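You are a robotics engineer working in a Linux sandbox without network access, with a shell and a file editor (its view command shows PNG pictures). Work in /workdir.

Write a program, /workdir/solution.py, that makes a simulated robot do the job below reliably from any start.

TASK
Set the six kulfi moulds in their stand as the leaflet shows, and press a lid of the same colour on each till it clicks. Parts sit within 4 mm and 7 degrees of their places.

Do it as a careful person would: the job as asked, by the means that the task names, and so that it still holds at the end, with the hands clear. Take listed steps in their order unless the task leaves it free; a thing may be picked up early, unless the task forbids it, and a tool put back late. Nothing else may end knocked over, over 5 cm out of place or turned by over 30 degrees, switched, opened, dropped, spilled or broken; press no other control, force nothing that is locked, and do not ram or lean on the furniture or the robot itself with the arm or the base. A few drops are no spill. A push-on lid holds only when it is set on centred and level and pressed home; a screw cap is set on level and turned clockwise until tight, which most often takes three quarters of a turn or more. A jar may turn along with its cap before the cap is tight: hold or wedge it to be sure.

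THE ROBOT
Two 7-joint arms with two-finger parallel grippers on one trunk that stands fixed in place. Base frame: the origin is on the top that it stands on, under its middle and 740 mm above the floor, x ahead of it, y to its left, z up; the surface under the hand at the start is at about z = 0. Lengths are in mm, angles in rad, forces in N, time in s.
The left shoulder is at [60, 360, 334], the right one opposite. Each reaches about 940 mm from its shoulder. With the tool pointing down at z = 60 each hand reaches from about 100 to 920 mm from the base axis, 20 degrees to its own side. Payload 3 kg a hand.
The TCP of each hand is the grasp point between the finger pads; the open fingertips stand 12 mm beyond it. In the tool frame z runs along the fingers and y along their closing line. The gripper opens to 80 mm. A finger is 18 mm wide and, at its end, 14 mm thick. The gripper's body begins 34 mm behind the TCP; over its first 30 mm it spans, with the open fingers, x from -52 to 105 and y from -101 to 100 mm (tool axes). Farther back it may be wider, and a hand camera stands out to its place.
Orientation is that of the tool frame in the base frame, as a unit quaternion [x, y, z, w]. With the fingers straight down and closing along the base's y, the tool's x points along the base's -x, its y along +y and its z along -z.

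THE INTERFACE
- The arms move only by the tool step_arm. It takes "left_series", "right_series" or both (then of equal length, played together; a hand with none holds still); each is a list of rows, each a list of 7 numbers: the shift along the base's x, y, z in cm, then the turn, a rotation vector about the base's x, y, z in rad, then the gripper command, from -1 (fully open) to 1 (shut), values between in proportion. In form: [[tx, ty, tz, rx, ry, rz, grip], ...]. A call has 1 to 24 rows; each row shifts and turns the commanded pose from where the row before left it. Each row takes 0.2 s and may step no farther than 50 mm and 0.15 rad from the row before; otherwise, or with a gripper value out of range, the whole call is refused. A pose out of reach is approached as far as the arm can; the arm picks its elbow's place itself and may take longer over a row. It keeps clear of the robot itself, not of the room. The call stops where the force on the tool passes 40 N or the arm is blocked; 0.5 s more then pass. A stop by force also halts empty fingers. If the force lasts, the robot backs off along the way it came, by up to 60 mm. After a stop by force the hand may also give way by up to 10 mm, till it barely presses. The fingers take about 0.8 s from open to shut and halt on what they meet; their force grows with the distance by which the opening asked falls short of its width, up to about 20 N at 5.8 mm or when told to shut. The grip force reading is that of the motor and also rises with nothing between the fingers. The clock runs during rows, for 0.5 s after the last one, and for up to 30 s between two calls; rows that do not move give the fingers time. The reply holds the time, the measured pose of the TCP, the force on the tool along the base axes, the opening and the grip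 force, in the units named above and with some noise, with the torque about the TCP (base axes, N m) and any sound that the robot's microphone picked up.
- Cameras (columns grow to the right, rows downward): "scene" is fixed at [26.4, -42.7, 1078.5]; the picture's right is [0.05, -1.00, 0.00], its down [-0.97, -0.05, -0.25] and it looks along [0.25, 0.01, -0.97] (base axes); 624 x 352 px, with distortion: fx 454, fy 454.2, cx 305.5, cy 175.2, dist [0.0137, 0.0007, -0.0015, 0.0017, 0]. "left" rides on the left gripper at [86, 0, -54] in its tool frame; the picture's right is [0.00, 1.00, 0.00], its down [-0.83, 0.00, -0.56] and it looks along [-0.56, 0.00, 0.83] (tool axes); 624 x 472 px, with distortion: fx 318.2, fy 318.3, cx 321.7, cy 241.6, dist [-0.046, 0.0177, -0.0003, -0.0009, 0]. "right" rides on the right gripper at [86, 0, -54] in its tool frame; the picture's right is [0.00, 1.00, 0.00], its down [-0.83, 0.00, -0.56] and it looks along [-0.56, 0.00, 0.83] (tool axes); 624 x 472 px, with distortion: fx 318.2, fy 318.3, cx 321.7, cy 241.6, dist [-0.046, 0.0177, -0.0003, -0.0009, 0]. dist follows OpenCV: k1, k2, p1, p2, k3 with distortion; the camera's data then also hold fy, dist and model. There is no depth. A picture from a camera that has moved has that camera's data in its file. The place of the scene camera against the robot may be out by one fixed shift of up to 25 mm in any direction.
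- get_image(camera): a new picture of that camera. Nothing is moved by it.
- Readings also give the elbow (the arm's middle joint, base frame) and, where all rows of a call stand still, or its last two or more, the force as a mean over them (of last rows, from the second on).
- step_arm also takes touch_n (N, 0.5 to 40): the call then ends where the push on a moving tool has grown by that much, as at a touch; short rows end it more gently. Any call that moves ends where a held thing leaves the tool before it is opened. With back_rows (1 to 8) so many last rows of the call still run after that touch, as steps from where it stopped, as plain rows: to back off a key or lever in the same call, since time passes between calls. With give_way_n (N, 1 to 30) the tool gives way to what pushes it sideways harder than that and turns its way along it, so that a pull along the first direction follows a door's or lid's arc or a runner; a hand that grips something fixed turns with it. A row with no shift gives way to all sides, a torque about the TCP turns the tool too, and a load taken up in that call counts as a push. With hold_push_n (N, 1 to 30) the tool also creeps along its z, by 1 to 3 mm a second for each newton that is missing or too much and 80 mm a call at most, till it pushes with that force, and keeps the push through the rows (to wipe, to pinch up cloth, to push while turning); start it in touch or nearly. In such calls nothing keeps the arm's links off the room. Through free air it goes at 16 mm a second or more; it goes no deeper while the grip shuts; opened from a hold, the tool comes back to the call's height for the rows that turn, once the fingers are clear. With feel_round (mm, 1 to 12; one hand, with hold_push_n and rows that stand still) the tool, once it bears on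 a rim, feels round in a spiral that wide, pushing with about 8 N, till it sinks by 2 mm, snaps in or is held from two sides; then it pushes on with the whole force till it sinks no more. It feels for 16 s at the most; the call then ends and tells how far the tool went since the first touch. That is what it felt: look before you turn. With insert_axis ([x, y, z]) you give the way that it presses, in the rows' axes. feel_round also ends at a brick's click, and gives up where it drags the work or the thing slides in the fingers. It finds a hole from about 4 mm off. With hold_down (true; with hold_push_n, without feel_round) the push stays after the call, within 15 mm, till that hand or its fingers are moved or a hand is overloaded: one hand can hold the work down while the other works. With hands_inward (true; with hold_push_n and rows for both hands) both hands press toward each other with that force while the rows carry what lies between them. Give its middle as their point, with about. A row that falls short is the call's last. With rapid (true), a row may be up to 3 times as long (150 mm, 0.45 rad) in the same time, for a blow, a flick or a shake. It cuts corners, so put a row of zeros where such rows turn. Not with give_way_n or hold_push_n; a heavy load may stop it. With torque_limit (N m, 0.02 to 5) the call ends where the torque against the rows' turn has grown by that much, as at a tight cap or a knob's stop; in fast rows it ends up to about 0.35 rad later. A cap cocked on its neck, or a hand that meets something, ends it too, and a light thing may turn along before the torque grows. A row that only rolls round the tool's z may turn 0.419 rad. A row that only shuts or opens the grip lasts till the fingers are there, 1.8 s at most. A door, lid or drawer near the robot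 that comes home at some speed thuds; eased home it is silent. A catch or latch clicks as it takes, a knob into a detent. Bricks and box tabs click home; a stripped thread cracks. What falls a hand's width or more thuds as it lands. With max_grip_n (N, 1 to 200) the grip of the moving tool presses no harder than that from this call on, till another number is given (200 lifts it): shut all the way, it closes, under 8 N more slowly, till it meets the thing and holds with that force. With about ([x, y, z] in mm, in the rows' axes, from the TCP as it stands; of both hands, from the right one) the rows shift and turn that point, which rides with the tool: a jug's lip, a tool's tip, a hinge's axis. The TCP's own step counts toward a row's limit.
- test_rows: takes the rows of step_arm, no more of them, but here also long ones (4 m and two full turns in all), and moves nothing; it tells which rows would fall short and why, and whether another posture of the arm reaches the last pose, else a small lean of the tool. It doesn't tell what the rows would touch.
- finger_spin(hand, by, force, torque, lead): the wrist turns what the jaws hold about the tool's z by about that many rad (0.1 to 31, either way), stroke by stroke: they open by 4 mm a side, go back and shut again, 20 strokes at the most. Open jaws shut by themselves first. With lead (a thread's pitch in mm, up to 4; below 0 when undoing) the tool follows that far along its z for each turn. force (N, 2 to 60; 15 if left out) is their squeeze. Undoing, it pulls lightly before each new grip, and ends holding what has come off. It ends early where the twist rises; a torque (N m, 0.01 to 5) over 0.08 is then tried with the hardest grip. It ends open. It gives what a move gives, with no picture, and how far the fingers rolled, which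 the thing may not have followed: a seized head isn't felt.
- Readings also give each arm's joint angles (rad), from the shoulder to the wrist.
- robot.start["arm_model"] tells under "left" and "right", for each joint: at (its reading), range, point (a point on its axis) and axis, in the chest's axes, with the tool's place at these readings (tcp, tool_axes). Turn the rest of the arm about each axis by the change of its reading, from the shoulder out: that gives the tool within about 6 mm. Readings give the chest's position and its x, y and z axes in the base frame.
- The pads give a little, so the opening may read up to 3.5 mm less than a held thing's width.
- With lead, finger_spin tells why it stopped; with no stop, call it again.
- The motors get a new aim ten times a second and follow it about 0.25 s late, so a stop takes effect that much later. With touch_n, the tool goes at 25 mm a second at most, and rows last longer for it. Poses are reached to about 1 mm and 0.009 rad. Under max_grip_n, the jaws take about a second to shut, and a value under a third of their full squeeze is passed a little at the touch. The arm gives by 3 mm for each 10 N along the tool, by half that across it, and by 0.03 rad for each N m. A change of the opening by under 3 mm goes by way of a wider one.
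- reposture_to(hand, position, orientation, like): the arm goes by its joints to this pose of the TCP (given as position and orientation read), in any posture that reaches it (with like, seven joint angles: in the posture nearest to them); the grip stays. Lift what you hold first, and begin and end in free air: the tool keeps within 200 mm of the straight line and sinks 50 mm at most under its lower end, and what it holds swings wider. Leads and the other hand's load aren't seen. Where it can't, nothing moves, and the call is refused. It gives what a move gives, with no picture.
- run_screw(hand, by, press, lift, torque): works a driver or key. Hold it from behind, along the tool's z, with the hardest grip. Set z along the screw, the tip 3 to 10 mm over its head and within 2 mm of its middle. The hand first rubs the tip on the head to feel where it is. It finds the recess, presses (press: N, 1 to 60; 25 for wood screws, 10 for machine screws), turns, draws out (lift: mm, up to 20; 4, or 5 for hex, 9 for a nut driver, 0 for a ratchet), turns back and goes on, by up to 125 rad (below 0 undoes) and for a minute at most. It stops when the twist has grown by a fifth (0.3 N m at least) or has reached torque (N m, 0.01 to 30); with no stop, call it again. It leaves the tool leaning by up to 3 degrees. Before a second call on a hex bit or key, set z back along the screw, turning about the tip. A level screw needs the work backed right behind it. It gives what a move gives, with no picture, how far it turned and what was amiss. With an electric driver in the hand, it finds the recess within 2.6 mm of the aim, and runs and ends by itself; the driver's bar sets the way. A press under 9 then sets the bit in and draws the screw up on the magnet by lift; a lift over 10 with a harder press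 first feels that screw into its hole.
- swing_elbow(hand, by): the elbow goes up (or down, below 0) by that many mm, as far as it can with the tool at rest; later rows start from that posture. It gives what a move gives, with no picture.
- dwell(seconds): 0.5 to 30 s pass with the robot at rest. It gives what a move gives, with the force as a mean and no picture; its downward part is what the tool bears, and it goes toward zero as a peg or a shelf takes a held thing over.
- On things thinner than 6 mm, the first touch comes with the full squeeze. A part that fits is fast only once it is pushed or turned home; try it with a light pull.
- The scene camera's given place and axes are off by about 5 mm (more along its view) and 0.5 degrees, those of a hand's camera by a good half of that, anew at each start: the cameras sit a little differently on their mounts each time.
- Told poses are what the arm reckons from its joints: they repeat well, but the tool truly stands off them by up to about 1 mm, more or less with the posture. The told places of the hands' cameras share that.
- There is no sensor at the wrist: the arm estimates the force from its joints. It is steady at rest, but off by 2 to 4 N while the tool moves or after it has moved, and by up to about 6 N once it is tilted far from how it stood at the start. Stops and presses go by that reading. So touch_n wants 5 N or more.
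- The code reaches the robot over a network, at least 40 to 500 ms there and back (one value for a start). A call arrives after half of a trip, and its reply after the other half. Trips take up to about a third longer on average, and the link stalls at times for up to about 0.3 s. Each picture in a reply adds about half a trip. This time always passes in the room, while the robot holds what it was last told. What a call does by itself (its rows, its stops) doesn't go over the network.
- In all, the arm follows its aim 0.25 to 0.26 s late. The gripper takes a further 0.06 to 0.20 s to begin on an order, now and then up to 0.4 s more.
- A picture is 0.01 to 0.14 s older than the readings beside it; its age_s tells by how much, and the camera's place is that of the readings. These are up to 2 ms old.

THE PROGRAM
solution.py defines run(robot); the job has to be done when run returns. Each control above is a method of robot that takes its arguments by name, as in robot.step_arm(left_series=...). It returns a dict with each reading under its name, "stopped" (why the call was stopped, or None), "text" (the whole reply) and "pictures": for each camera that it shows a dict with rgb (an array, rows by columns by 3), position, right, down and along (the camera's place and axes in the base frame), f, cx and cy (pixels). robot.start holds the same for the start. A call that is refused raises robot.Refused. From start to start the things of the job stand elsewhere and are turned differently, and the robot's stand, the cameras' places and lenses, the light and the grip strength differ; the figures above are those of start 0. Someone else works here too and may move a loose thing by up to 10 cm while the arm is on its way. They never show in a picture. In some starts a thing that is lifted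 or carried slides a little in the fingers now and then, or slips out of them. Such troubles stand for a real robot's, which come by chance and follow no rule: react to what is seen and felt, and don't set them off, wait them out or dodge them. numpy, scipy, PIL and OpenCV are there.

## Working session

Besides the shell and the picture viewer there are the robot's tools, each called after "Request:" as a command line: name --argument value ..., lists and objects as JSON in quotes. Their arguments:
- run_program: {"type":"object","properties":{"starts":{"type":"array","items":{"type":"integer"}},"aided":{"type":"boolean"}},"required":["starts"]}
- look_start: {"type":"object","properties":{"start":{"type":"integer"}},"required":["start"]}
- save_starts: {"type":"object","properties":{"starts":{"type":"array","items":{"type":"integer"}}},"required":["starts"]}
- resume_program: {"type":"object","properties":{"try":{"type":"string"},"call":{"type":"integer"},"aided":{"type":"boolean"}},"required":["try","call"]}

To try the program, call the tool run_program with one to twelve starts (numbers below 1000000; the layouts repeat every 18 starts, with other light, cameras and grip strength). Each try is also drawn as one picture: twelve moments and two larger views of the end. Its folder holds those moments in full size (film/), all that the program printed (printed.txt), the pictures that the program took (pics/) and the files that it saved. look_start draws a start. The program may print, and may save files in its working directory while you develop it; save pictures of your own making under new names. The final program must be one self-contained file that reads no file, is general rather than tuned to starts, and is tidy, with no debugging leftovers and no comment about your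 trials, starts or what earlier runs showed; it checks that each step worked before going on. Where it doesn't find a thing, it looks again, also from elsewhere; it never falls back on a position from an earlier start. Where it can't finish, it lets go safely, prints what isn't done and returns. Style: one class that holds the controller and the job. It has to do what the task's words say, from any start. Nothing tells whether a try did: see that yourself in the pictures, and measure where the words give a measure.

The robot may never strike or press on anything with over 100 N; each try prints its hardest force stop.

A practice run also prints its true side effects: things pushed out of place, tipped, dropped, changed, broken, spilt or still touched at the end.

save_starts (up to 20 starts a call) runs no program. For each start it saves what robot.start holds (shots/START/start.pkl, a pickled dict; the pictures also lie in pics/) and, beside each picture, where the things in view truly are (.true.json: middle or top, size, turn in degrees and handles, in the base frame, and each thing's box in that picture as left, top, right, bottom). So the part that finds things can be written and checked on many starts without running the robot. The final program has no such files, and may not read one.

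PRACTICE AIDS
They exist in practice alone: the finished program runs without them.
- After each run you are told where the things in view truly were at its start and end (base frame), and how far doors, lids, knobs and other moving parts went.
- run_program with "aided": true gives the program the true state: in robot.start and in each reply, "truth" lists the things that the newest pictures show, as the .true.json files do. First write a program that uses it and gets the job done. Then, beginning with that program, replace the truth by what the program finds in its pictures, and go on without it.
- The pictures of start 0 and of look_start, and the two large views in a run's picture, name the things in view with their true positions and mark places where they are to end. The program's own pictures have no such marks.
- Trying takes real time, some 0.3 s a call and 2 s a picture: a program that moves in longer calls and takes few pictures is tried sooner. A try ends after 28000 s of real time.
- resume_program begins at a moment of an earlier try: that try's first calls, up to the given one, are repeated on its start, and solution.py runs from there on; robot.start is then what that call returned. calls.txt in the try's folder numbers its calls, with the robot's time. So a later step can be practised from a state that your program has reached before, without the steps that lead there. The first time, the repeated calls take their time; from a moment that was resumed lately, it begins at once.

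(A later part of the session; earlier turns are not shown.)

```bash
cd /workdir && cat src/e_table.py src/f_plan.py src/g_survey.py
```

```text
    # ------------------------------------------------------------------ the leaflet, the trays and other things

    def leaflet_place(self, values):
        """The pose of the leaflet's sheet, from the middle of its foot and its yaw."""
        lean = Rotation.from_euler("y", LEAFLET_LEAN).as_matrix()
        return np.array([values[0], values[1], 0.0]), self.turn(values[2]) @ lean

    @staticmethod
    def leaflet_edges(eye=None):
        foot = [(0, y, 0) for y in np.arange(5 - LEAFLET_HALF, LEAFLET_HALF, 6)]
        sides = [(0, side * LEAFLET_HALF, z) for side in (1, -1) for z in np.arange(5, LEAFLET_HEIGHT, 5)]
        return np.array(foot + sides), np.array([(0, 1.0, 0)] * len(foot) + [(0, 0, 1.0)] * len(sides))

    def read_leaflet(self, view):
        """The leaflet's pose, with the colour that its picture from above gives each hole; or None."""
        blobs = [(centre, colour) for colour in COLOURS for centre in self.patches(view, colour, 3000, 0.62)]
        eye = self.eye(view)[0]
        for seed, _ in blobs if len(blobs) >= len(DISCS) else []:
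            group = sorted(blobs, key=lambda blob: np.linalg.norm(blob[0] - seed))[:len(DISCS)]
            pixels = np.array([centre for centre, _ in group])
            rays = self.rays(view, pixels)
            spots = (eye + rays * (55 - eye[2]) / rays[:, 2:])[:, :2]
            along = np.linalg.svd(spots - spots.mean(0))[2][0]
            along *= np.sign(along[1])
            rows = np.argsort(-spots @ (along[1], -along[0])).reshape(2, 3)
            order = np.concatenate([row[np.argsort(spots[row] @ along)] for row in rows])

            def misfit(values):
                origin, frame = self.leaflet_place(values)
                return (self.project(view, origin + np.array(DISCS) @ frame.T) - pixels[order]).ravel()

            best = least_squares(misfit, [*(spots.mean(0) - DISCS[1][1] * along), np.arctan2(-along[0], along[1])])
            if np.abs(best.fun).max() < 3.0:
                leaflet = self.fit(view, self.leaflet_edges, self.leaflet_place, best.x, (5, 6, 0.03))
                leaflet.colours = [group[k][1] for k in order]
                return leaflet
        return None

    def leaflet_points(self):
        """Points on the leaflet's sheet and on the prop behind it."""
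        x, y, yaw = self.leaflet.values
        ridge = LEAFLET_HEIGHT * np.tan(LEAFLET_LEAN)
        local = [(foot + share * (ridge - foot), across, share * LEAFLET_HEIGHT) for foot in (0, LEAFLET_DEPTH)
                 for share in np.linspace(0, 1, 24) for across in np.linspace(-LEAFLET_HALF, LEAFLET_HALF, 31)]
        return (x, y, 0) + np.array(local) @ self.turn(yaw).T

    def block(self, values, half):
        """The corners of a level box that stands on the table, given the pose of its top."""
        origin, axes = self.level_place(values)
        return origin + np.array(list(itertools.product((-half[0], half[0]), (-half[1], half[1]),
                                                        (0, -origin[2])))) @ axes.T

    def carve_clutter(self, view):
        """Strike off the clutter map the space through which this view sees bare wood, or a thing that is known."""
        wood = (view.hue > 11) & (view.hue < 32) & (view.saturation > 0.15) & (view.saturation < 0.7)
        unknown = 1 - cv2.morphologyEx(wood.astype(np.uint8), cv2.MORPH_OPEN, np.ones((7, 7), np.uint8))
        bodies = [self.body(part, 4) for part in self.known_parts()] + [self.block(self.stand, np.add(STAND_HALF, 5))]
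        for points in bodies + [self.block(tray, np.add(TRAY_HALF, 6)) for tray in self.trays]:
            self.blank(view, unknown, points)
        self.clutter &= self.sample((1 - unknown) * view.clear, self.project(view, SPACE)) == 0

    def clutter_points(self):
        """Points on the outside of the space that has never been seen empty and rests on the table."""
        ground = self.clutter[..., 0].copy()
        if self.leaflet:
            ground &= KDTree(self.leaflet_points()[:, :2]).query(SPACE[:, :, 0, :2])[0] > 20
        ground = ndimage.binary_dilation(ndimage.binary_opening(ground, np.ones((3, 3))), np.ones((5, 5)))
        solid = self.clutter & ground[..., None]
        return SPACE[solid & ~ndimage.binary_erosion(solid)]

    # ------------------------------------------------------------------ keeping clear

    def hole_centre(self, hole, z):
        return np.array([*self.stand[:2], z]) + self.turn(self.stand[3]) @ (*HOLES[hole], 0)

    def floor_at(self, point):
        """The height of what lies under a point: a tray's floor, or the table."""
        inside = [np.all(np.abs((point - tray[:3]) @ self.turn(tray[3]))[:2] < TRAY_HALF) for tray in self.trays]
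        return TRAY_FLOOR if any(inside) else 0.0

    def obstacles(self, hand, but=()):
        """Points on all that the hand has to miss, each with the room to leave round it, and on the clutter."""
        pieces = [(self.ring(70, z, 24)[0], 15.0) for z in range(0, 500, 25)]
        other = self.viewpoint(OTHER[hand], *VIEWPOINTS[-1])
        for low, high in HAND_BOXES:
            local = list(itertools.product(*(np.linspace(a, b, 5) for a, b in zip(low, high))))
            pieces.append((other[:3] + np.array(local) @ self.tool_axes(other).T, 25.0))
        if self.leaflet:
            pieces.append((self.leaflet_points(), 14.0))
        for tray in self.trays:
            rim = self.rectangle(np.subtract(TRAY_HALF, 3), -4, corner=4.0, step=4.0)[0]
            pieces.append((tray[:3] + rim @ self.turn(tray[3]).T, 5.0))
        if self.stand is not None:
            plate = [self.rectangle(np.subtract(STAND_HALF, inset), z, corner=0.0, step=6.0)[0]
                     for inset, z in ((0, -42), (0, -28), (0, -14), (0, -2), (15, -2), (35, -2), (55, -2))]
            pieces.append((self.stand[:3] + np.vstack(plate) @ self.turn(self.stand[3]).T, 4.0))
        for part in self.known_parts():
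            if not any(part is spared for spared in but):
                (r0, z0), (r1, z1) = PROFILE[part.kind][1:]
                rings = [self.ring(r0 + share * (r1 - r0), z0 + share * (z1 - z0), 30)[0]
                         for share in np.linspace(0, 1, int(HEIGHT[part.kind] / 12) + 2)]
                pieces.append((part.origin + np.vstack(rings + [self.ring(11, -1, 8)[0]]) @ part.axes.T, 2.0))
        return Record(points=np.vstack([points for points, _ in pieces]), clutter=self.clutter_points(),
                      room=np.concatenate([np.full(len(points), room) for points, room in pieces]))

    def crowding(self, world, pose, gap, load=None):
        """How tight it is round the hand and its load at a pose: 0 with ample room, infinite in touch."""
        tool = self.tool_axes(pose)
        boxes = [(pose[:3], tool, low, high, 4.0) for low, high in HAND_BOXES]
        for sign in (1, -1):
            for width, out, z0, z1 in ((9, 14, -9, 12), (11, 22, -20, -9), (13, 30, -34, -20)):
                y0, y1 = sorted((sign * gap / 2, sign * (gap / 2 + out)))
                boxes.append((pose[:3], tool, (-width, y0, z0), (width, y1, z1), 0.0))
        if load:
            radius, carried = RADIUS[load.kind], self.carried(load, pose)
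            boxes.append((carried.origin, carried.axes, (-radius, -radius, -HEIGHT[load.kind]), (radius, radius, 0), 0))
        near = np.linalg.norm(world.points - (pose[:3] - 90 * tool[:, 2]), axis=1) < 240
        clutter = world.clutter[np.linalg.norm(world.clutter - (pose[:3] - 50 * tool[:, 2]), axis=1) < 150]
        points, room, cost = np.vstack([world.points[near], clutter]), world.room[near], 0.0
        for origin, axes, low, high, margin in boxes:
            local = (points - origin) @ axes
            distance = np.linalg.norm(np.maximum(np.maximum(low - local, local - high), 0), axis=1) - margin
            clearance = np.min(distance[:len(room)] - room, initial=np.inf)
            if clearance < 0 or origin[2] + np.minimum(axes[2] * low, axes[2] * high).sum() < margin:
                return np.inf
            cost += max(0.0, 1 - clearance / (12 + 4 * margin)) ** 2
            cost += 0.3 * np.sqrt(np.sum(np.maximum(0, 1 - distance[len(room):] / 12)))
        return cost

    def strain(self, hand, pose):
        """How near the arm is to the ends of its range at a pose: 0 at ease, infinite beyond them."""
        along = self.tool_axes(pose)[:, 2]
        flange = pose[:3] - 207 * along - SHOULDER * (1, SIDE[hand], 1)
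        outward = flange - (flange @ along) * along
        wrist = flange - 88 * outward / np.linalg.norm(outward)
        span = np.linalg.norm(wrist)
        forearm = np.arccos(min(1.0, (span ** 2 + FOREARM ** 2 - UPPER_ARM ** 2) / (2 * span * FOREARM))) + 0.21
        bend = np.arccos(wrist @ along / span) - forearm
        twist = SIDE[hand] * (pose[3] - self.azimuth(hand, pose))
        slack = np.array([(span - 203) / 60, (705 - span) / 60, (bend + 0.5) / 0.35, (twist + 3.45) / 0.6,
                          (1.9 - twist) / 0.5, (SIDE[hand] * pose[1] + 280) / 80])
        return np.inf if slack.min() < 0 else np.sum(np.maximum(0, 1 - slack) ** 2) + 0.02 * twist ** 2

    @staticmethod
    def alike(a, b):
        return np.linalg.norm((a - b)[:2]) < 70 and np.abs(a - b)[3:] @ (1, 3, 3) < 0.5

    def trouble(self, hand, world, poses, gap, load=None):
        """The cost of the worst of these poses, and more where something went wrong before."""
        worst = max(self.strain(hand, pose) for pose in poses)
        for pose in poses[::-1]:
            if worst < np.inf:
                worst = max(worst, self.strain(hand, pose) + self.crowding(world, pose, gap, load))
        return worst + 1.5 * sum(side == hand and self.alike(pose, poses[-1]) for side, pose in self.failures)

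    def yaws(self, hand, point):
        return self.azimuth(hand, point) + SIDE[hand] * np.radians(np.arange(-190, 101, 10))

    def routes(self, hand, world, goal):
        """Clear ways to a pose, each a list of poses: the straight one first, then by way of a corner."""
        start, gap = self.pose(hand), max(self.gap(hand), 40 * (1 - self.grip[hand]))
        ways = [[goal]]
        for z in (max(start[2], goal[2]), 200.0, HIGH):
            up, over = (pose + max(0.0, z - pose[2]) * RISE for pose in (start, goal))
            ways.append([up, over, goal])
            for x, share in itertools.product((290.0, 350.0, 410.0, 470.0), (0.2, 0.5, 0.8)):
                corner = np.r_[x, (up + share * (over - up))[1:]]
                ways.append([up, corner, over, goal])
                ways.append([up, np.r_[corner[:3], up[3:]], np.r_[corner[:3], over[3:]], over, goal])
        ways = [[b for a, b in zip([start, *way], way) if np.abs(b - a).max() > 1e-6] or [goal] for way in ways]
        ways.sort(key=lambda way: np.linalg.norm(np.diff([start, *way], axis=0) * (1, 1, 1, 60, 60, 60), axis=1).sum())
        ends = max(self.crowding(world, pose, gap, self.held) for pose in (start, goal))
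        for allowed in (min(ends, 3.0) + 0.4, 1e3):
            for way in ways:
                poses = self.spaced(start, way, 25.0, 0.25)
                if all(self.strain(hand, pose) < np.inf for pose in poses[2:]) and all(
                        self.crowding(world, pose, gap, self.held) <= allowed for pose in poses):
                    yield way

    def try_travel(self, hand, poses):
        """Go to the first of these poses, if there is a clear way and the arm can follow the rest too."""
        self.park(OTHER[hand])
        for way in itertools.islice(self.routes(hand, self.obstacles(hand), poses[0]), 2):
            if self.in_reach(hand, way + poses[1:]):
                self.move(hand, way)
                return True
        return False

    def travel(self, hand, choices):
        if not any(self.try_travel(hand, poses) for poses in choices):
            raise self.Setback(f"the {hand} hand has no clear way")

    def viewpoint(self, hand, x, y, pitch):
        return np.array([x, SIDE[hand] * y, HIGH, 0.0, pitch, 0.0])

    def park(self, hand):
        """Take a hand up and to its own side, with its elbow on top."""
        home, start = self.viewpoint(hand, *VIEWPOINTS[-1]), self.pose(hand)
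        if np.linalg.norm((start - home)[:3]) < 20:
            return
        wound = abs(self.reading[f"{hand}_joint angles"][2]) > 1.0
        if start[2] < MEETING[2] - 40:
            goal = self.viewpoint(hand, *VIEWPOINTS[-2]) if wound else home
            ways = itertools.islice(self.routes(hand, self.obstacles(hand), goal), 4)
            way = next((way for way in ways if self.in_reach(hand, way)), [np.r_[start[:2], HIGH, start[3:]], goal])
            self.move(hand, way)
        if wound or abs(start[4]) + abs(start[5]) > 1.2:
            self.swing(hand, home[:3], self.tool_axes(home), POSTURE)
        if np.linalg.norm((self.pose(hand) - home)[:3]) > 20:
            self.move(hand, [home])

    def best_few(self, options, count=5):
        """The cheapest of some (cost, poses), leaving out those much like a cheaper one."""
        chosen = []
        for cost, poses in sorted(options, key=lambda option: option[0]):
            if cost < np.inf and not any(self.alike(poses[-1], other[-1]) for _, other in chosen):
                chosen.append((cost, poses))
        return chosen[:count]

    # ------------------------------------------------------------------ getting to know the table

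    def look_round(self):
        """Pictures from high over the table, from other places each time."""
        shift = [(0, 0, 0), (-30, 70, 0), (25, -50, 0), (-45, -90, -0.1)][self.surveys % 4]
        self.surveys += 1
        views = []
        for hand in sorted(SIDE, key=lambda hand: SIDE[hand] * self.pose(hand)[1]):
            self.park(hand)
        for hand in SIDE:
            for x, y, pitch in np.add(VIEWPOINTS, shift):
                self.move(hand, [self.viewpoint(hand, x, min(y, 450), pitch)])
                view = self.look(hand)
                carrying = self.held and self.held.hand == hand
                views.append(self.without(view, [self.carried(self.held)] if carrying else []))
            self.park(hand)
        return views

    def note_stand(self, values):
        """Keep the stand's pose, and move the parts that sit in it along."""
        stand = np.array([values[0], values[1], STAND_TOP, values[3]])
        for part in self.seated.values():
            part.origin = stand[:3] + self.turn(stand[3] - self.stand[3]) @ (part.origin - self.stand[:3])
        self.stand = stand

    def find_stand(self, views):
        """Its back row stays the one that it was, and is at first the far one."""
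        heading = -np.pi / 2 if self.stand is None else self.stand[3]
        fits = [self.find_level(view, self.filled_stand_edges, STAND_TOP, 2.0, heading) for view in views]
        best = max(fits, key=lambda fit: fit.support * fit.seen)
        if best.support * best.seen < 0.45:
            raise self.Setback("the stand isn't to be seen")
        self.note_stand(best.values)

    def find_trays(self, views):
        stand, fits = self.block(self.stand, np.add(STAND_HALF, 4)), []
        for view in (self.without(view, self.known_parts(), [stand]) for view in views):
            fits.append(self.find_level(view, self.tray_edges, TRAY_RIM, 0.3))
            fits += [self.fit(view, self.tray_edges, self.level_place, tray, (5, 5, 0.3, 0.03)) for tray in self.trays]
        self.trays = []
        for fit in sorted(fits, key=lambda fit: -fit.support * fit.seen):
            apart = all(np.linalg.norm((fit.values - tray)[:2]) > 170 for tray in self.trays)
            if apart and fit.support > 0.45 and fit.seen > 0.5:
                self.trays.append(fit.values)

    def calibrate(self, hand):
        """Look at the stand with the wrist turned three ways, which shows how the camera sits."""
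        self.park(OTHER[hand])
        views, world = [], self.obstacles(hand)
        for twist in (1.5, 0.0, -1.5):
            yaw = self.azimuth(hand, self.stand) + SIDE[hand] * twist
            poses = [np.array([*self.stand[:2], z, yaw, pitch, 0.0]) for z in (190, 240, 300) for pitch in (0.0, 0.4)]
            self.travel(hand, [[pose] for pose in poses if self.trouble(hand, world, [pose], 80.0) < 2.0])
            views.append(self.look(hand))
        for span in ((10, 10, 4, 0.04), (2, 2, 1, 0.01), (2, 2, 1, 0.01)):
            fits = [(view, self.fit(view, self.stand_edges, self.level_place, self.stand, span)) for view in views]
            if min(fit.support for _, fit in fits) < 0.45:
                self.mounts[hand].error = np.zeros(6)
                raise self.Setback("the stand isn't where it was")
            (x, y, yaw), misfit = self.adjust_mount(hand, fits)
            self.note_stand((x, y, STAND_TOP, yaw))
        if misfit > 0.6:
            self.mounts[hand].error = np.zeros(6)
            raise self.Setback(f"the {hand} camera's views of the stand disagree")
        self.mounts[hand].known = True

    def find_parts(self, views):
        """Find the loose parts, and note those that have come to sit in their places."""
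        self.parts = self.locate_parts([self.without(view, self.seated.values()) for view in views])
        for kind, colour in itertools.product(PROFILE, COLOURS):
            for _ in range(2 - sum((part.kind, part.colour) == (kind, colour)
                                   for part in filter(None, [*self.known_parts(), self.held]))):
                stray = self.find_stray([self.without(view, self.known_parts()) for view in views], kind, colour)
                self.parts += [stray] if stray else []
        for hole, part in itertools.product(range(len(HOLES)), self.parts):
            miss = part.origin - self.hole_centre(hole, SEATED[part.kind])
            if (np.linalg.norm(miss[:2]) < 7 and abs(miss[2]) < 9 and part.colour == self.leaflet.colours[hole]
                    and (part.kind == "mould" or hole in self.clicked)):
                part.origin, part.axes = part.origin - miss, np.eye(3)
                self.seated[hole, part.kind] = part
        self.parts = [part for part in self.parts if not any(part is other for other in self.seated.values())]

    def survey(self):
        """Find the leaflet, the stand, the trays and the loose parts, and what else is in the way."""
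        views = self.look_round()
        leaflets = [leaflet for leaflet in map(self.read_leaflet, views) if leaflet and leaflet.support > 0.5
                    and sorted(leaflet.colours) == sorted(2 * list(COLOURS))]
        self.leaflet = max(leaflets, key=lambda leaflet: leaflet.support * leaflet.seen, default=self.leaflet)
        if not self.leaflet:
            raise self.Setback("the leaflet can't be read")
        views = [self.without(view, bodies=[self.leaflet_points()]) for view in views]
        self.find_stand([view for view in views if self.eye(view)[1][2, 2] < -0.98])
        for hand in SIDE:
            if not self.mounts[hand].known:
                self.calibrate(hand)
        self.find_parts(views)
        self.find_trays(views)
        for part in self.parts:
            level = self.floor_at(part.origin) + HEIGHT[part.kind]
            if part.axes[2, 2] > 0.99 and abs(part.origin[2] - level) < 5:
                part.origin[2] = level
        self.clutter[:] = True
        for view in views:
            self.carve_clutter(view)
```

```bash
cd /workdir && cat src/h_job.py debug_tail.py ed.py off.py surv.py
```

```text
    # ------------------------------------------------------------------ a part in the fingers

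    def held_place(self, pose, hold):
        """A held part's origin and axes.

        The hold is its origin's offset from the TCP in its own axes, then the tool's pitch and roll
        at which it is upright.
        """
        axes = self.tool_axes(pose) @ self.tool_axes((0, 0, 0, 0, *hold[3:])).T
        return pose[:3] + axes @ hold[:3], axes

    def carried(self, load, pose=None):
        origin, axes = self.held_place(self.pose(load.hand) if pose is None else pose, load.hold)
        return Record(kind=load.kind, colour=load.colour, origin=origin, axes=axes)

    def pose_for(self, hold, origin, yaw):
        """The tool's pose that has a held part upright with its origin here."""
        return np.array([*(origin - self.turn(yaw) @ hold[:3]), yaw, *hold[3:]])

    def holds(self):
        return self.held is not None and abs(self.gap(self.held.hand) - 2 * RADIUS[self.held.kind] + 4) < 9

    def measure_hold(self, view):
        """See how the part sits in the fingers."""
        load = self.held
        if not self.holds():
            raise self.Setback(f"the {load.colour} {load.kind} has left the fingers")
        pose = self.pose(view.hand)
        tool = Rotation.from_matrix(view.tool).as_euler("ZXY")
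        pose[3:] = tool[0], tool[2] - np.pi, tool[1]
        fits = [self.fit_part(view, load.kind, lambda hold: self.held_place(pose, hold), load.hold, span)
                for span in ((1.5, 0.7, 1.5, 0.02, 0.01), (6, 1, 6, 0.12, 0.02))]
        best = fits[0] if fits[0].score > fits[1].score - 0.05 else fits[1]
        if best.score < 0.4:
            raise self.Setback(f"the {load.colour} {load.kind} sits oddly in the fingers")
        load.hold = best.values

    def at_height(self, view, part, z):
        """Slide a fitted part along a steep line of sight to the height at which it has to be."""
        ray = part.origin - self.eye(view)[0]
        if ray[2] < -0.6 * np.linalg.norm(ray):
            part.origin = part.origin + ray * (z - part.origin[2]) / ray[2]
        return part

    # ------------------------------------------------------------------ fetching

    def setting_options(self, hand, world, kind, hole, hold):
        """Ways to bring a part with this hold down on its place: (cost, poses from the first look to the end)."""
        target, options = self.hole_centre(hole, SEATED[kind]), []
        for yaw in self.yaws(hand, target):
            seated = self.pose_for(hold, target, yaw)
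            poses = [seated + 92 * RISE, seated]
            if kind == "lid":  # first a little beyond, where the camera sees the rim past the lid
                beyond = (30 + 30 * hold[3]) * np.array([np.cos(yaw), np.sin(yaw), 0, 0, 0, 0])
                poses = [seated + 35 * RISE + beyond, seated + 65 * RISE, seated]
            options.append((self.trouble(hand, world, poses, 2 * RADIUS[kind] + 10), poses))
        return options

    def grasp_options(self, part, hole):
        """Ways to take a part such that it can be set on its place too, the best first: (hand, poses)."""
        found = []
        for hand in SIDE:
            world = self.obstacles(hand, but=[part, self.seated.get((hole, "mould"))])
            options = []
            for pitch in (0.0, 0.2, -0.2, 0.35, 0.5, 0.65, 0.8):
                tip = 12 * np.cos(pitch) + 9 * abs(np.sin(pitch))
                depth = min(GRIP_DEPTH[part.kind], HEIGHT[part.kind] - tip - 2.0)
                hold = np.array([0.0, 0.0, depth, pitch, 0.0])
                setting = min(cost for cost, _ in self.setting_options(hand, world, part.kind, hole, hold))
                for yaw in self.yaws(hand, part.origin):
                    grasp = self.pose_for(hold, part.origin, yaw)
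                    hover = np.r_[grasp[:2], max(HOVER[part.kind], grasp[2] + 70), grasp[3:]]
                    cost = self.trouble(hand, world, [grasp, (grasp + hover) / 2, hover], OPENING[part.kind])
                    cost += min(0.5 * setting, 2.5) + 0.8 * abs(pitch) + max(0, -SIDE[hand] * part.origin[1]) / 120
                    options.append((cost, [hover, grasp]))
            found += [(cost, hand, poses) for cost, poses in self.best_few(options)]
        return [(hand, poses) for _, hand, poses in sorted(found, key=lambda option: option[0])]

    def approach(self, part, hole):
        """Bring a hand over a part; tell which, and its poses there and at the grasp."""
        for hand, poses in self.grasp_options(part, hole):
            self.grip[hand] = 1 - OPENING[part.kind] / 40
            if self.try_travel(hand, poses):
                return hand, poses
        raise self.Setback(f"no hand can get at the {part.colour} {part.kind}")

    def sight(self, hand, part, span):
        """Look at a loose part from near by; tell how far it is from where it was thought to be."""
        view = self.look(hand)
        seen = self.fit_part(view, part.kind, self.upright_place, part.origin, span)
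        if seen.score < 0.42 or seen.colour != part.colour:
            raise self.Setback(f"the {part.colour} {part.kind} isn't where it was")
        z = self.floor_at(seen.origin) + HEIGHT[part.kind]
        if abs(seen.origin[2] - z) < 3.0:
            self.at_height(view, seen, z)
        shift, part.origin = seen.origin - part.origin, seen.origin
        return np.r_[shift, 0.0, 0.0, 0.0]

    def fetch(self, kind, hole):
        """Take up a part of the colour that belongs in this hole."""
        colour = self.leaflet.colours[hole]
        parts = [part for part in self.parts if (part.kind, part.colour) == (kind, colour)]
        if not parts:
            raise self.Setback(f"no loose {colour} {kind} is to be seen")
        part = min(parts, key=lambda part: np.linalg.norm(part.origin - self.stand[:3]))
        hand, (hover, grasp) = self.approach(part, hole)
        grasp = grasp + self.sight(hand, part, (8, 8, 4))
        self.move(hand, [grasp + 28 * RISE])
        self.move(hand, [grasp], touch_n=9)
        if np.linalg.norm(self.sight(hand, part, (3, 3, 1))[:2]) > 3.5:
            raise self.Setback(f"the {colour} {kind} has shifted")
        self.set_fingers(hand, 0.0)
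        pose = self.pose(hand)
        offset = self.turn(pose[3]).T @ (part.origin - pose[:3]) * (1, 0, 1)
        self.parts = [other for other in self.parts if other is not part]
        self.held = Record(kind=kind, colour=colour, hand=hand, hold=np.r_[offset, pose[4:]])
        if not self.holds():
            raise self.Setback(f"the fingers missed the {colour} {kind}")
        self.move(hand, [np.r_[pose[:2], hover[2], pose[3:]]], step=25.0)

    # ------------------------------------------------------------------ setting

    def sight_stand(self, view):
        """Bring the stand's pose up to date from a near view."""
        view = self.without(view, [*self.seated.values(), *([self.carried(self.held)] if self.held else [])])
        fit = self.fit(view, self.stand_edges, self.level_place, self.stand, (6, 6, 0.3, 0.04))
        if fit.support < 0.5:
            raise self.Setback("the stand isn't where it was")
        self.note_stand(fit.values)

    def sight_rim(self, view, hole, span):
        """Bring the pose of the mould in a hole up to date from a near view."""
        mould = self.seated[hole, "mould"]
        others = [part for part in self.seated.values() if part is not mould and np.linalg.norm(
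            part.origin - self.eye(view)[0]) < np.linalg.norm(mould.origin - self.eye(view)[0])]
        view = self.without(view, [self.carried(self.held), *others])
        seen = self.fit_part(view, "mould", self.upright_place, np.r_[mould.origin[:2], SEATED["mould"]],
                             (span, span, 0.05), STAND_TOP + 4 - SEATED["mould"])
        if seen.score < 0.4 or seen.colour != mould.colour:
            raise self.Setback(f"the {mould.colour} mould isn't seen in its hole")
        mould.origin = seen.origin

    def carry_to(self, hole):
        """Bring the held part over its place, and look at both."""
        load = self.held
        world = self.obstacles(load.hand, but=[self.seated.get((hole, "mould"))])
        options = self.best_few(self.setting_options(load.hand, world, load.kind, hole, load.hold))
        if not any(self.try_travel(load.hand, poses) for _, poses in options):
            self.put_down()
            raise self.Setback(f"the {load.colour} {load.kind} has to be taken another way")
        view = self.look(load.hand)
        self.measure_hold(view)
        return view

    def let_go(self, lift):
        """Open the fingers a little and draw the hand straight up."""
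        hand, self.held = self.held.hand, None
        self.set_fingers(hand, self.gap(hand) + 11)
        self.move(hand, [self.pose(hand) + lift * RISE], step=25.0)
        return hand

    def free_spots(self, hand, world):
        """The roomiest patches of the table within easy reach, well apart from each other."""
        spots = GROUND[(np.abs(GROUND[..., 0] - 430) < 150) & (np.abs(SIDE[hand] * GROUND[..., 1] - 200) < 300)]
        low = np.vstack([world.points[world.points[:, 2] < 150], world.clutter])
        room = cKDTree(low[:, :2]).query(spots[:, :2])[0]
        chosen = []
        for k in np.argsort(-room):
            if room[k] > 45 and len(chosen) < 6 and all(np.linalg.norm(spots[k] - spot) > 80 for spot in chosen):
                chosen.append(spots[k])
        return [spot + self.floor_at(spot) * UP for spot in chosen]

    def put_down(self):
        """Stand the held part on a free patch of the table."""
        load = self.held
        hand, world, options = load.hand, self.obstacles(load.hand), []
        for spot in self.free_spots(hand, world):
            for yaw in self.yaws(hand, spot):
                down = self.pose_for(load.hold, spot + (HEIGHT[load.kind] + 2) * UP, yaw)
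                poses = [down + 100 * RISE, down + 50 * RISE, down]
                options.append((self.trouble(hand, world, poses, self.gap(hand) + 14, load), poses))
        for _, poses in self.best_few(options, 8):
            if self.try_travel(hand, poses):
                self.move(hand, [poses[-1] + 15 * RISE])
                self.glide(hand, [poses[-1] - 10 * RISE], step=4.0, touch_n=6)
                self.parts.append(self.carried(load))
                self.let_go(100.0)
                return
        raise self.Setback(f"there is no room to put the {load.colour} {load.kind} down")

    def seat_mould(self, hole):
        """Lower the held mould into its hole till it stands on the floor of the stand."""
        self.sight_stand(self.carry_to(hole))
        hand, hold = self.held.hand, self.held.hold
        seated = self.pose_for(hold, self.hole_centre(hole, SEATED["mould"]), self.pose(hand)[3])
        self.move(hand, [seated + 85 * RISE])
        self.settle(hand, seated + 47 * RISE, 0.8)
        self.glide(hand, [seated - 3 * RISE], step=5.0, touch_n=7)
        if self.pose(hand)[2] > seated[2] + 4:
            raise self.Setback("the mould met something on its way into the hole")
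        self.inspect(self.let_go(80.0), "mould", hole)

    def press_lid(self, hole):
        """Centre the held lid on its mould and press it on till it clicks."""
        self.sight_rim(self.carry_to(hole), hole, 4.0)
        hand = self.held.hand
        home = np.r_[self.seated[hole, "mould"].origin[:2], SEATED["lid"]]
        self.move(hand, [self.pose_for(self.held.hold, home + 16 * UP, self.pose(hand)[3])], step=15.0)
        self.measure_hold(self.look(hand))
        seated = self.pose_for(self.held.hold, home, self.pose(hand)[3])
        self.settle(hand, seated + 14 * RISE, 0.35)
        self.heard.clear()
        self.glide(hand, [np.r_[self.pose(hand)[:2], seated[2] - 3.5, self.pose(hand)[3:]]], step=2.0, touch_n=14)
        if not any("snap" in sound or "click" in sound for sound in self.heard):
            raise self.Setback("the lid didn't click")
        self.inspect(self.let_go(65.0), "lid", hole)

    def inspect(self, hand, kind, hole):
        """Make sure by sight that a part sits in its place."""
        view = self.look(hand)
        centre = self.hole_centre(hole, SEATED[kind])
        seen = self.fit_part(view, kind, self.upright_place, centre, (3, 3, 3), STAND_TOP + 4 - SEATED["mould"])
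        if (seen.score < 0.4 or seen.colour != self.leaflet.colours[hole] or abs(seen.origin[2] - centre[2]) > 4
                or np.linalg.norm((self.at_height(view, seen, centre[2]).origin - centre)[:2]) > 4):
            raise self.Setback(f"the {kind} doesn't sit in its place")
        self.seated[hole, kind] = seen

    # ------------------------------------------------------------------ the job

    def recover(self):
        """Draw the hands up, and look over the table again."""
        if self.held and not self.holds():
            self.held = None
        for hand in SIDE:
            pose = self.pose(hand)
            if not (self.held and self.held.hand == hand):
                self.set_fingers(hand, min(80.0, max(self.gap(hand) + 10, 60.0)))
            if pose[2] < 170:
                self.move(hand, [np.r_[pose[:2], 175.0, pose[3:]]], step=25.0)
        self.survey()

    def do_step(self, kind, hole):
        for attempt in range(6):
            try:
                if attempt or not self.parts:
                    self.recover()
                if not self.held:
                    self.fetch(kind, hole)
                (self.seat_mould if kind == "mould" else self.press_lid)(hole)
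                return True
            except self.Setback as setback:
                print(f"{kind} {hole + 1}: {setback}")
        return False

    def run(self):
        for hand in SIDE:
            pose = self.pose(hand)
            self.move(hand, [np.r_[pose[:2], max(pose[2], HIGH + 10), pose[3:]]])
        steps = [(kind, hole) for kind in PROFILE for hole in range(len(HOLES))]
        left = list(itertools.dropwhile(lambda step: self.do_step(*step), steps))
        for hand in SIDE:
            self.park(hand)
        print("Not done:", left) if left else print("Done.")


def run(robot):
    KulfiJob(robot).run()


import pickle, time, traceback, functools
np.set_printoptions(precision=2, suppress=True, linewidth=200)
class Dbg(KulfiJob):
    n = 0
    def log(self, *a):
        with open('log.txt', 'a') as f: print(f"[{self.reading['time_s']:6.1f}]", *a, file=f)
    def send(self, hand, rows, **o):
        r = super().send(hand, rows, **o)
        self.log('send', hand, len(rows), o, self.pose(hand), 'F', self.reading[hand+'_force'], 'gap', self.gap(hand), self.reading.get('heard') or '', r or '')
        return r
    def in_reach(self, hand, goals):
        r = super().in_reach(hand, goals)
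        if not r: self.log('not in reach', hand, np.array(goals).tolist())
        return r
    def look(self, hand):
        r = self.robot.get_image(camera=hand); p = r['pictures'][hand]
        self.n += 1; self.truth = r.get('truth')
        state = {k: getattr(self, k) for k in ('stand', 'trays', 'held', 'mounts', 'parts', 'seated', 'leaflet', 'clutter', 'grip')}
        pickle.dump(dict(hand=hand, pic=p, reading={k: v for k, v in self.reading.items() if k != 'pictures'}, truth=self.truth, state=state), open(f'view{self.n:03d}.pkl', 'wb'))
        self.log('look', self.n, hand)
        if self.truth:
            c = self.pose(hand)[:3]
            for t in self.truth:
                if 'mould' in t['name'] and np.hypot(*(c[:2] - t['centre'][:2])) < 40: self.log('    truth', t['name'], t['centre'], t['foot_top_z'], 'tilt', t['tilt'])
        return self.make_view(hand, p, self.pose(hand)[:3], self.gap(hand))
    def fit_part(self, view, kind, *a, **k):
        r = super().fit_part(view, kind, *a, **k)
        who = traceback.extract_stack()[-2].name
        if who == '<listcomp>': who = traceback.extract_stack()[-3].name
        if not who.startswith('find_'): self.log('   ', who, kind, r.colour, r.values, r.origin if len(r.values) > 3 else '', 'sup %.2f score %.2f seen %.2f' % (r.support, r.score, r.seen))
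        return r
    def note_stand(self, v):
        super().note_stand(v); self.log('    stand', self.stand)
    def survey(self):
        t = time.time()
        try: super().survey()
        finally: self.log('survey', round(time.time() - t), [(p.kind, p.colour, p.origin.round().tolist()) for p in self.parts], self.trays, [m.error * [1, 1, 1, 1e3, 1e3, 1e3] for m in self.mounts.values()])
    def do_step(self, *a):
        self.log('==== step', a); return super().do_step(*a)

class Timed:
    def __init__(s, r): s.r = r; s.t = {}; s.start = r.start; s.Refused = r.Refused
    def __getattr__(s, k):
        def f(**a):
            t = time.time()
            try: return getattr(s.r, k)(**a)
            finally: s.t[k] = round(s.t.get(k, 0) + time.time() - t, 2)
        return f

def run(robot):
    t = time.time(); robot = Timed(robot); j = Dbg(robot)
    try: j.run()
    finally: print('real', round(time.time() - t), robot.t, 'cpu', round(time.process_time()), 'views', j.n)
def sub(f,a,b):
    s=open(f).read(); assert s.count(a)==1,(f,a,s.count(a)); open(f,'w').write(s.replace(a,b))
def between(f,a,b,new):
    s=open(f).read(); i=s.index(a); k=s.index(b,i) if b else len(s); open(f,'w').write(s[:i]+new+s[k:])
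H,B,C,D,T,P,S,J=['/workdir/src/%s.py'%n for n in 'a_head b_arms c_cam d_parts e_table f_plan g_survey h_job'.split()]
import pickle,glob,types,numpy as np,cv2,time
from scipy.spatial.transform import Rotation
np.set_printoptions(precision=2,suppress=True,linewidth=200)
src=''.join(open(f).read() for f in sorted(glob.glob('/workdir/src/*.py')))
M=types.ModuleType('sol'); exec(compile(src,'sol','exec'),M.__dict__); open('/tmp/sol.py','w').write(src)
def job(start):
    s=pickle.load(open(f'/workdir/shots/{start}/start.pkl','rb')) if isinstance(start,int) else start
    r=types.SimpleNamespace(start=s)
    if '__init__' in M.KulfiJob.__dict__: return M.KulfiJob(r)
    j=M.KulfiJob(); j.robot=r
    j.pose=lambda h:(np.array(s[h+'_position']),Rotation.from_quat(s[h+'_orientation']).as_matrix())
    j.mounts={h:j.set_up_camera(h) for h in M.HANDS}
    return j
def survey(i):
    j=job(i); D=pickle.load(open(glob.glob(f'/workdir/runs/*_start{i}/survey.pkl')[0],'rb'))
    V={k:j.make_view(d['hand'],d['pic'],d['pose'][0],80) for k,d in D.items()}
    T={}
    for d in D.values():
        for t in d['truth']: T[(t['name'],round(t['centre'][0]/8),round(t['centre'][1]/8))]=t
    return j,V,list(T.values()),D
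def draw(j,view,fits,k=2,crop=None):
    im=cv2.resize((np.clip(view.rgb,0,1)*255).astype(np.uint8),None,fx=k,fy=k,interpolation=cv2.INTER_CUBIC)
    for f in fits:
        if not hasattr(f,'local'): continue
        o,a=f.place
        for p,w in zip(j.project(view,o+f.local@a.T),f.weight):
            cv2.circle(im,tuple(np.round((p+.5)*k-.5).astype(int)),1,(0,255,255) if w>.3 else (255,0,0),-1)
    if crop is not None:
        c=((crop[0]+.5)*k).astype(int); r=crop[1]*k; im=np.pad(im,((r,r),(r,r),(0,0))); im=im[c[1]:c[1]+2*r,c[0]:c[0]+2*r]
    return im[...,::-1]
def calib(j,V,st):
    out={}
    for h in M.HANDS:
        g=list(st)
        for it in range(3):
            fits=[(V[k],j.fit(V[k],j.stand_edges,j.level_place,g,(6,6,4,.03) if it==0 else (2,2,1,.01))) for k in V if k.startswith(h[0].upper()+'c')]
            p,res=j.adjust_mount(h,fits); g=[*p[:2],46,p[2]]
        out[h]=(p,res,fits)
    return out
def load(run,n,j=None):
    d=pickle.load(open(f'/workdir/runs/{run}/view{n:03d}.pkl','rb'))
    if j is None:
        j=job(0)
        for k,v in d['state'].items(): setattr(j,k,v)
    j.reading=d['reading']; h=d['hand']
    v=j.make_view(h,d['pic'],j.pose(h)[:3],j.gap(h)); v.truth=d['truth']
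    return j,v
from off import *
import re
def surveys(run):
    """lists of view numbers of each survey"""
    out=[];cur=[]
    L=open(f'runs/{run}/log.txt').read().split('\n'); last=None
    for l in L:
        m=re.search(r'send (\w+) \d+ \S+ \[(.*?)\]',l)
        if m: last=np.array(m.group(2).split(),float)
        m=re.search(r' look (\d+)',l)
        if m:
            if last is not None and last[2]>340: cur.append(int(m.group(1)))
            else: cur=[]
            if len(cur)==8: out.append(cur); cur=[]
        if ' survey ' in l: cur=[]
    return out
def setup(run,ns):
    j,_=load(run,ns[-1])
    d=pickle.load(open(f'runs/{run}/view{20:03d}.pkl','rb'))
    if not j.mounts['left'].known: j.mounts=d['state']['mounts']
    j.clutter=np.ones(M.SPACE.shape[:3],bool)
    V=[];T=[]
    for n in ns:
        _,v=load(run,n,j)
        if j.held and j.held.hand==v.hand: v=j.without(v,[j.carried(j.held)])
        V.append(v)
        for t in v.truth or []:
            if not any(t['name']==u['name'] and np.linalg.norm(np.subtract(t['centre'],u['centre']))<15 for u in T): T.append(t)
    return j,V,T
if __name__=='__main__':
    for r in sorted(glob.glob('runs/010_*')): print(r,[s[0] for s in surveys(r[5:])])
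```

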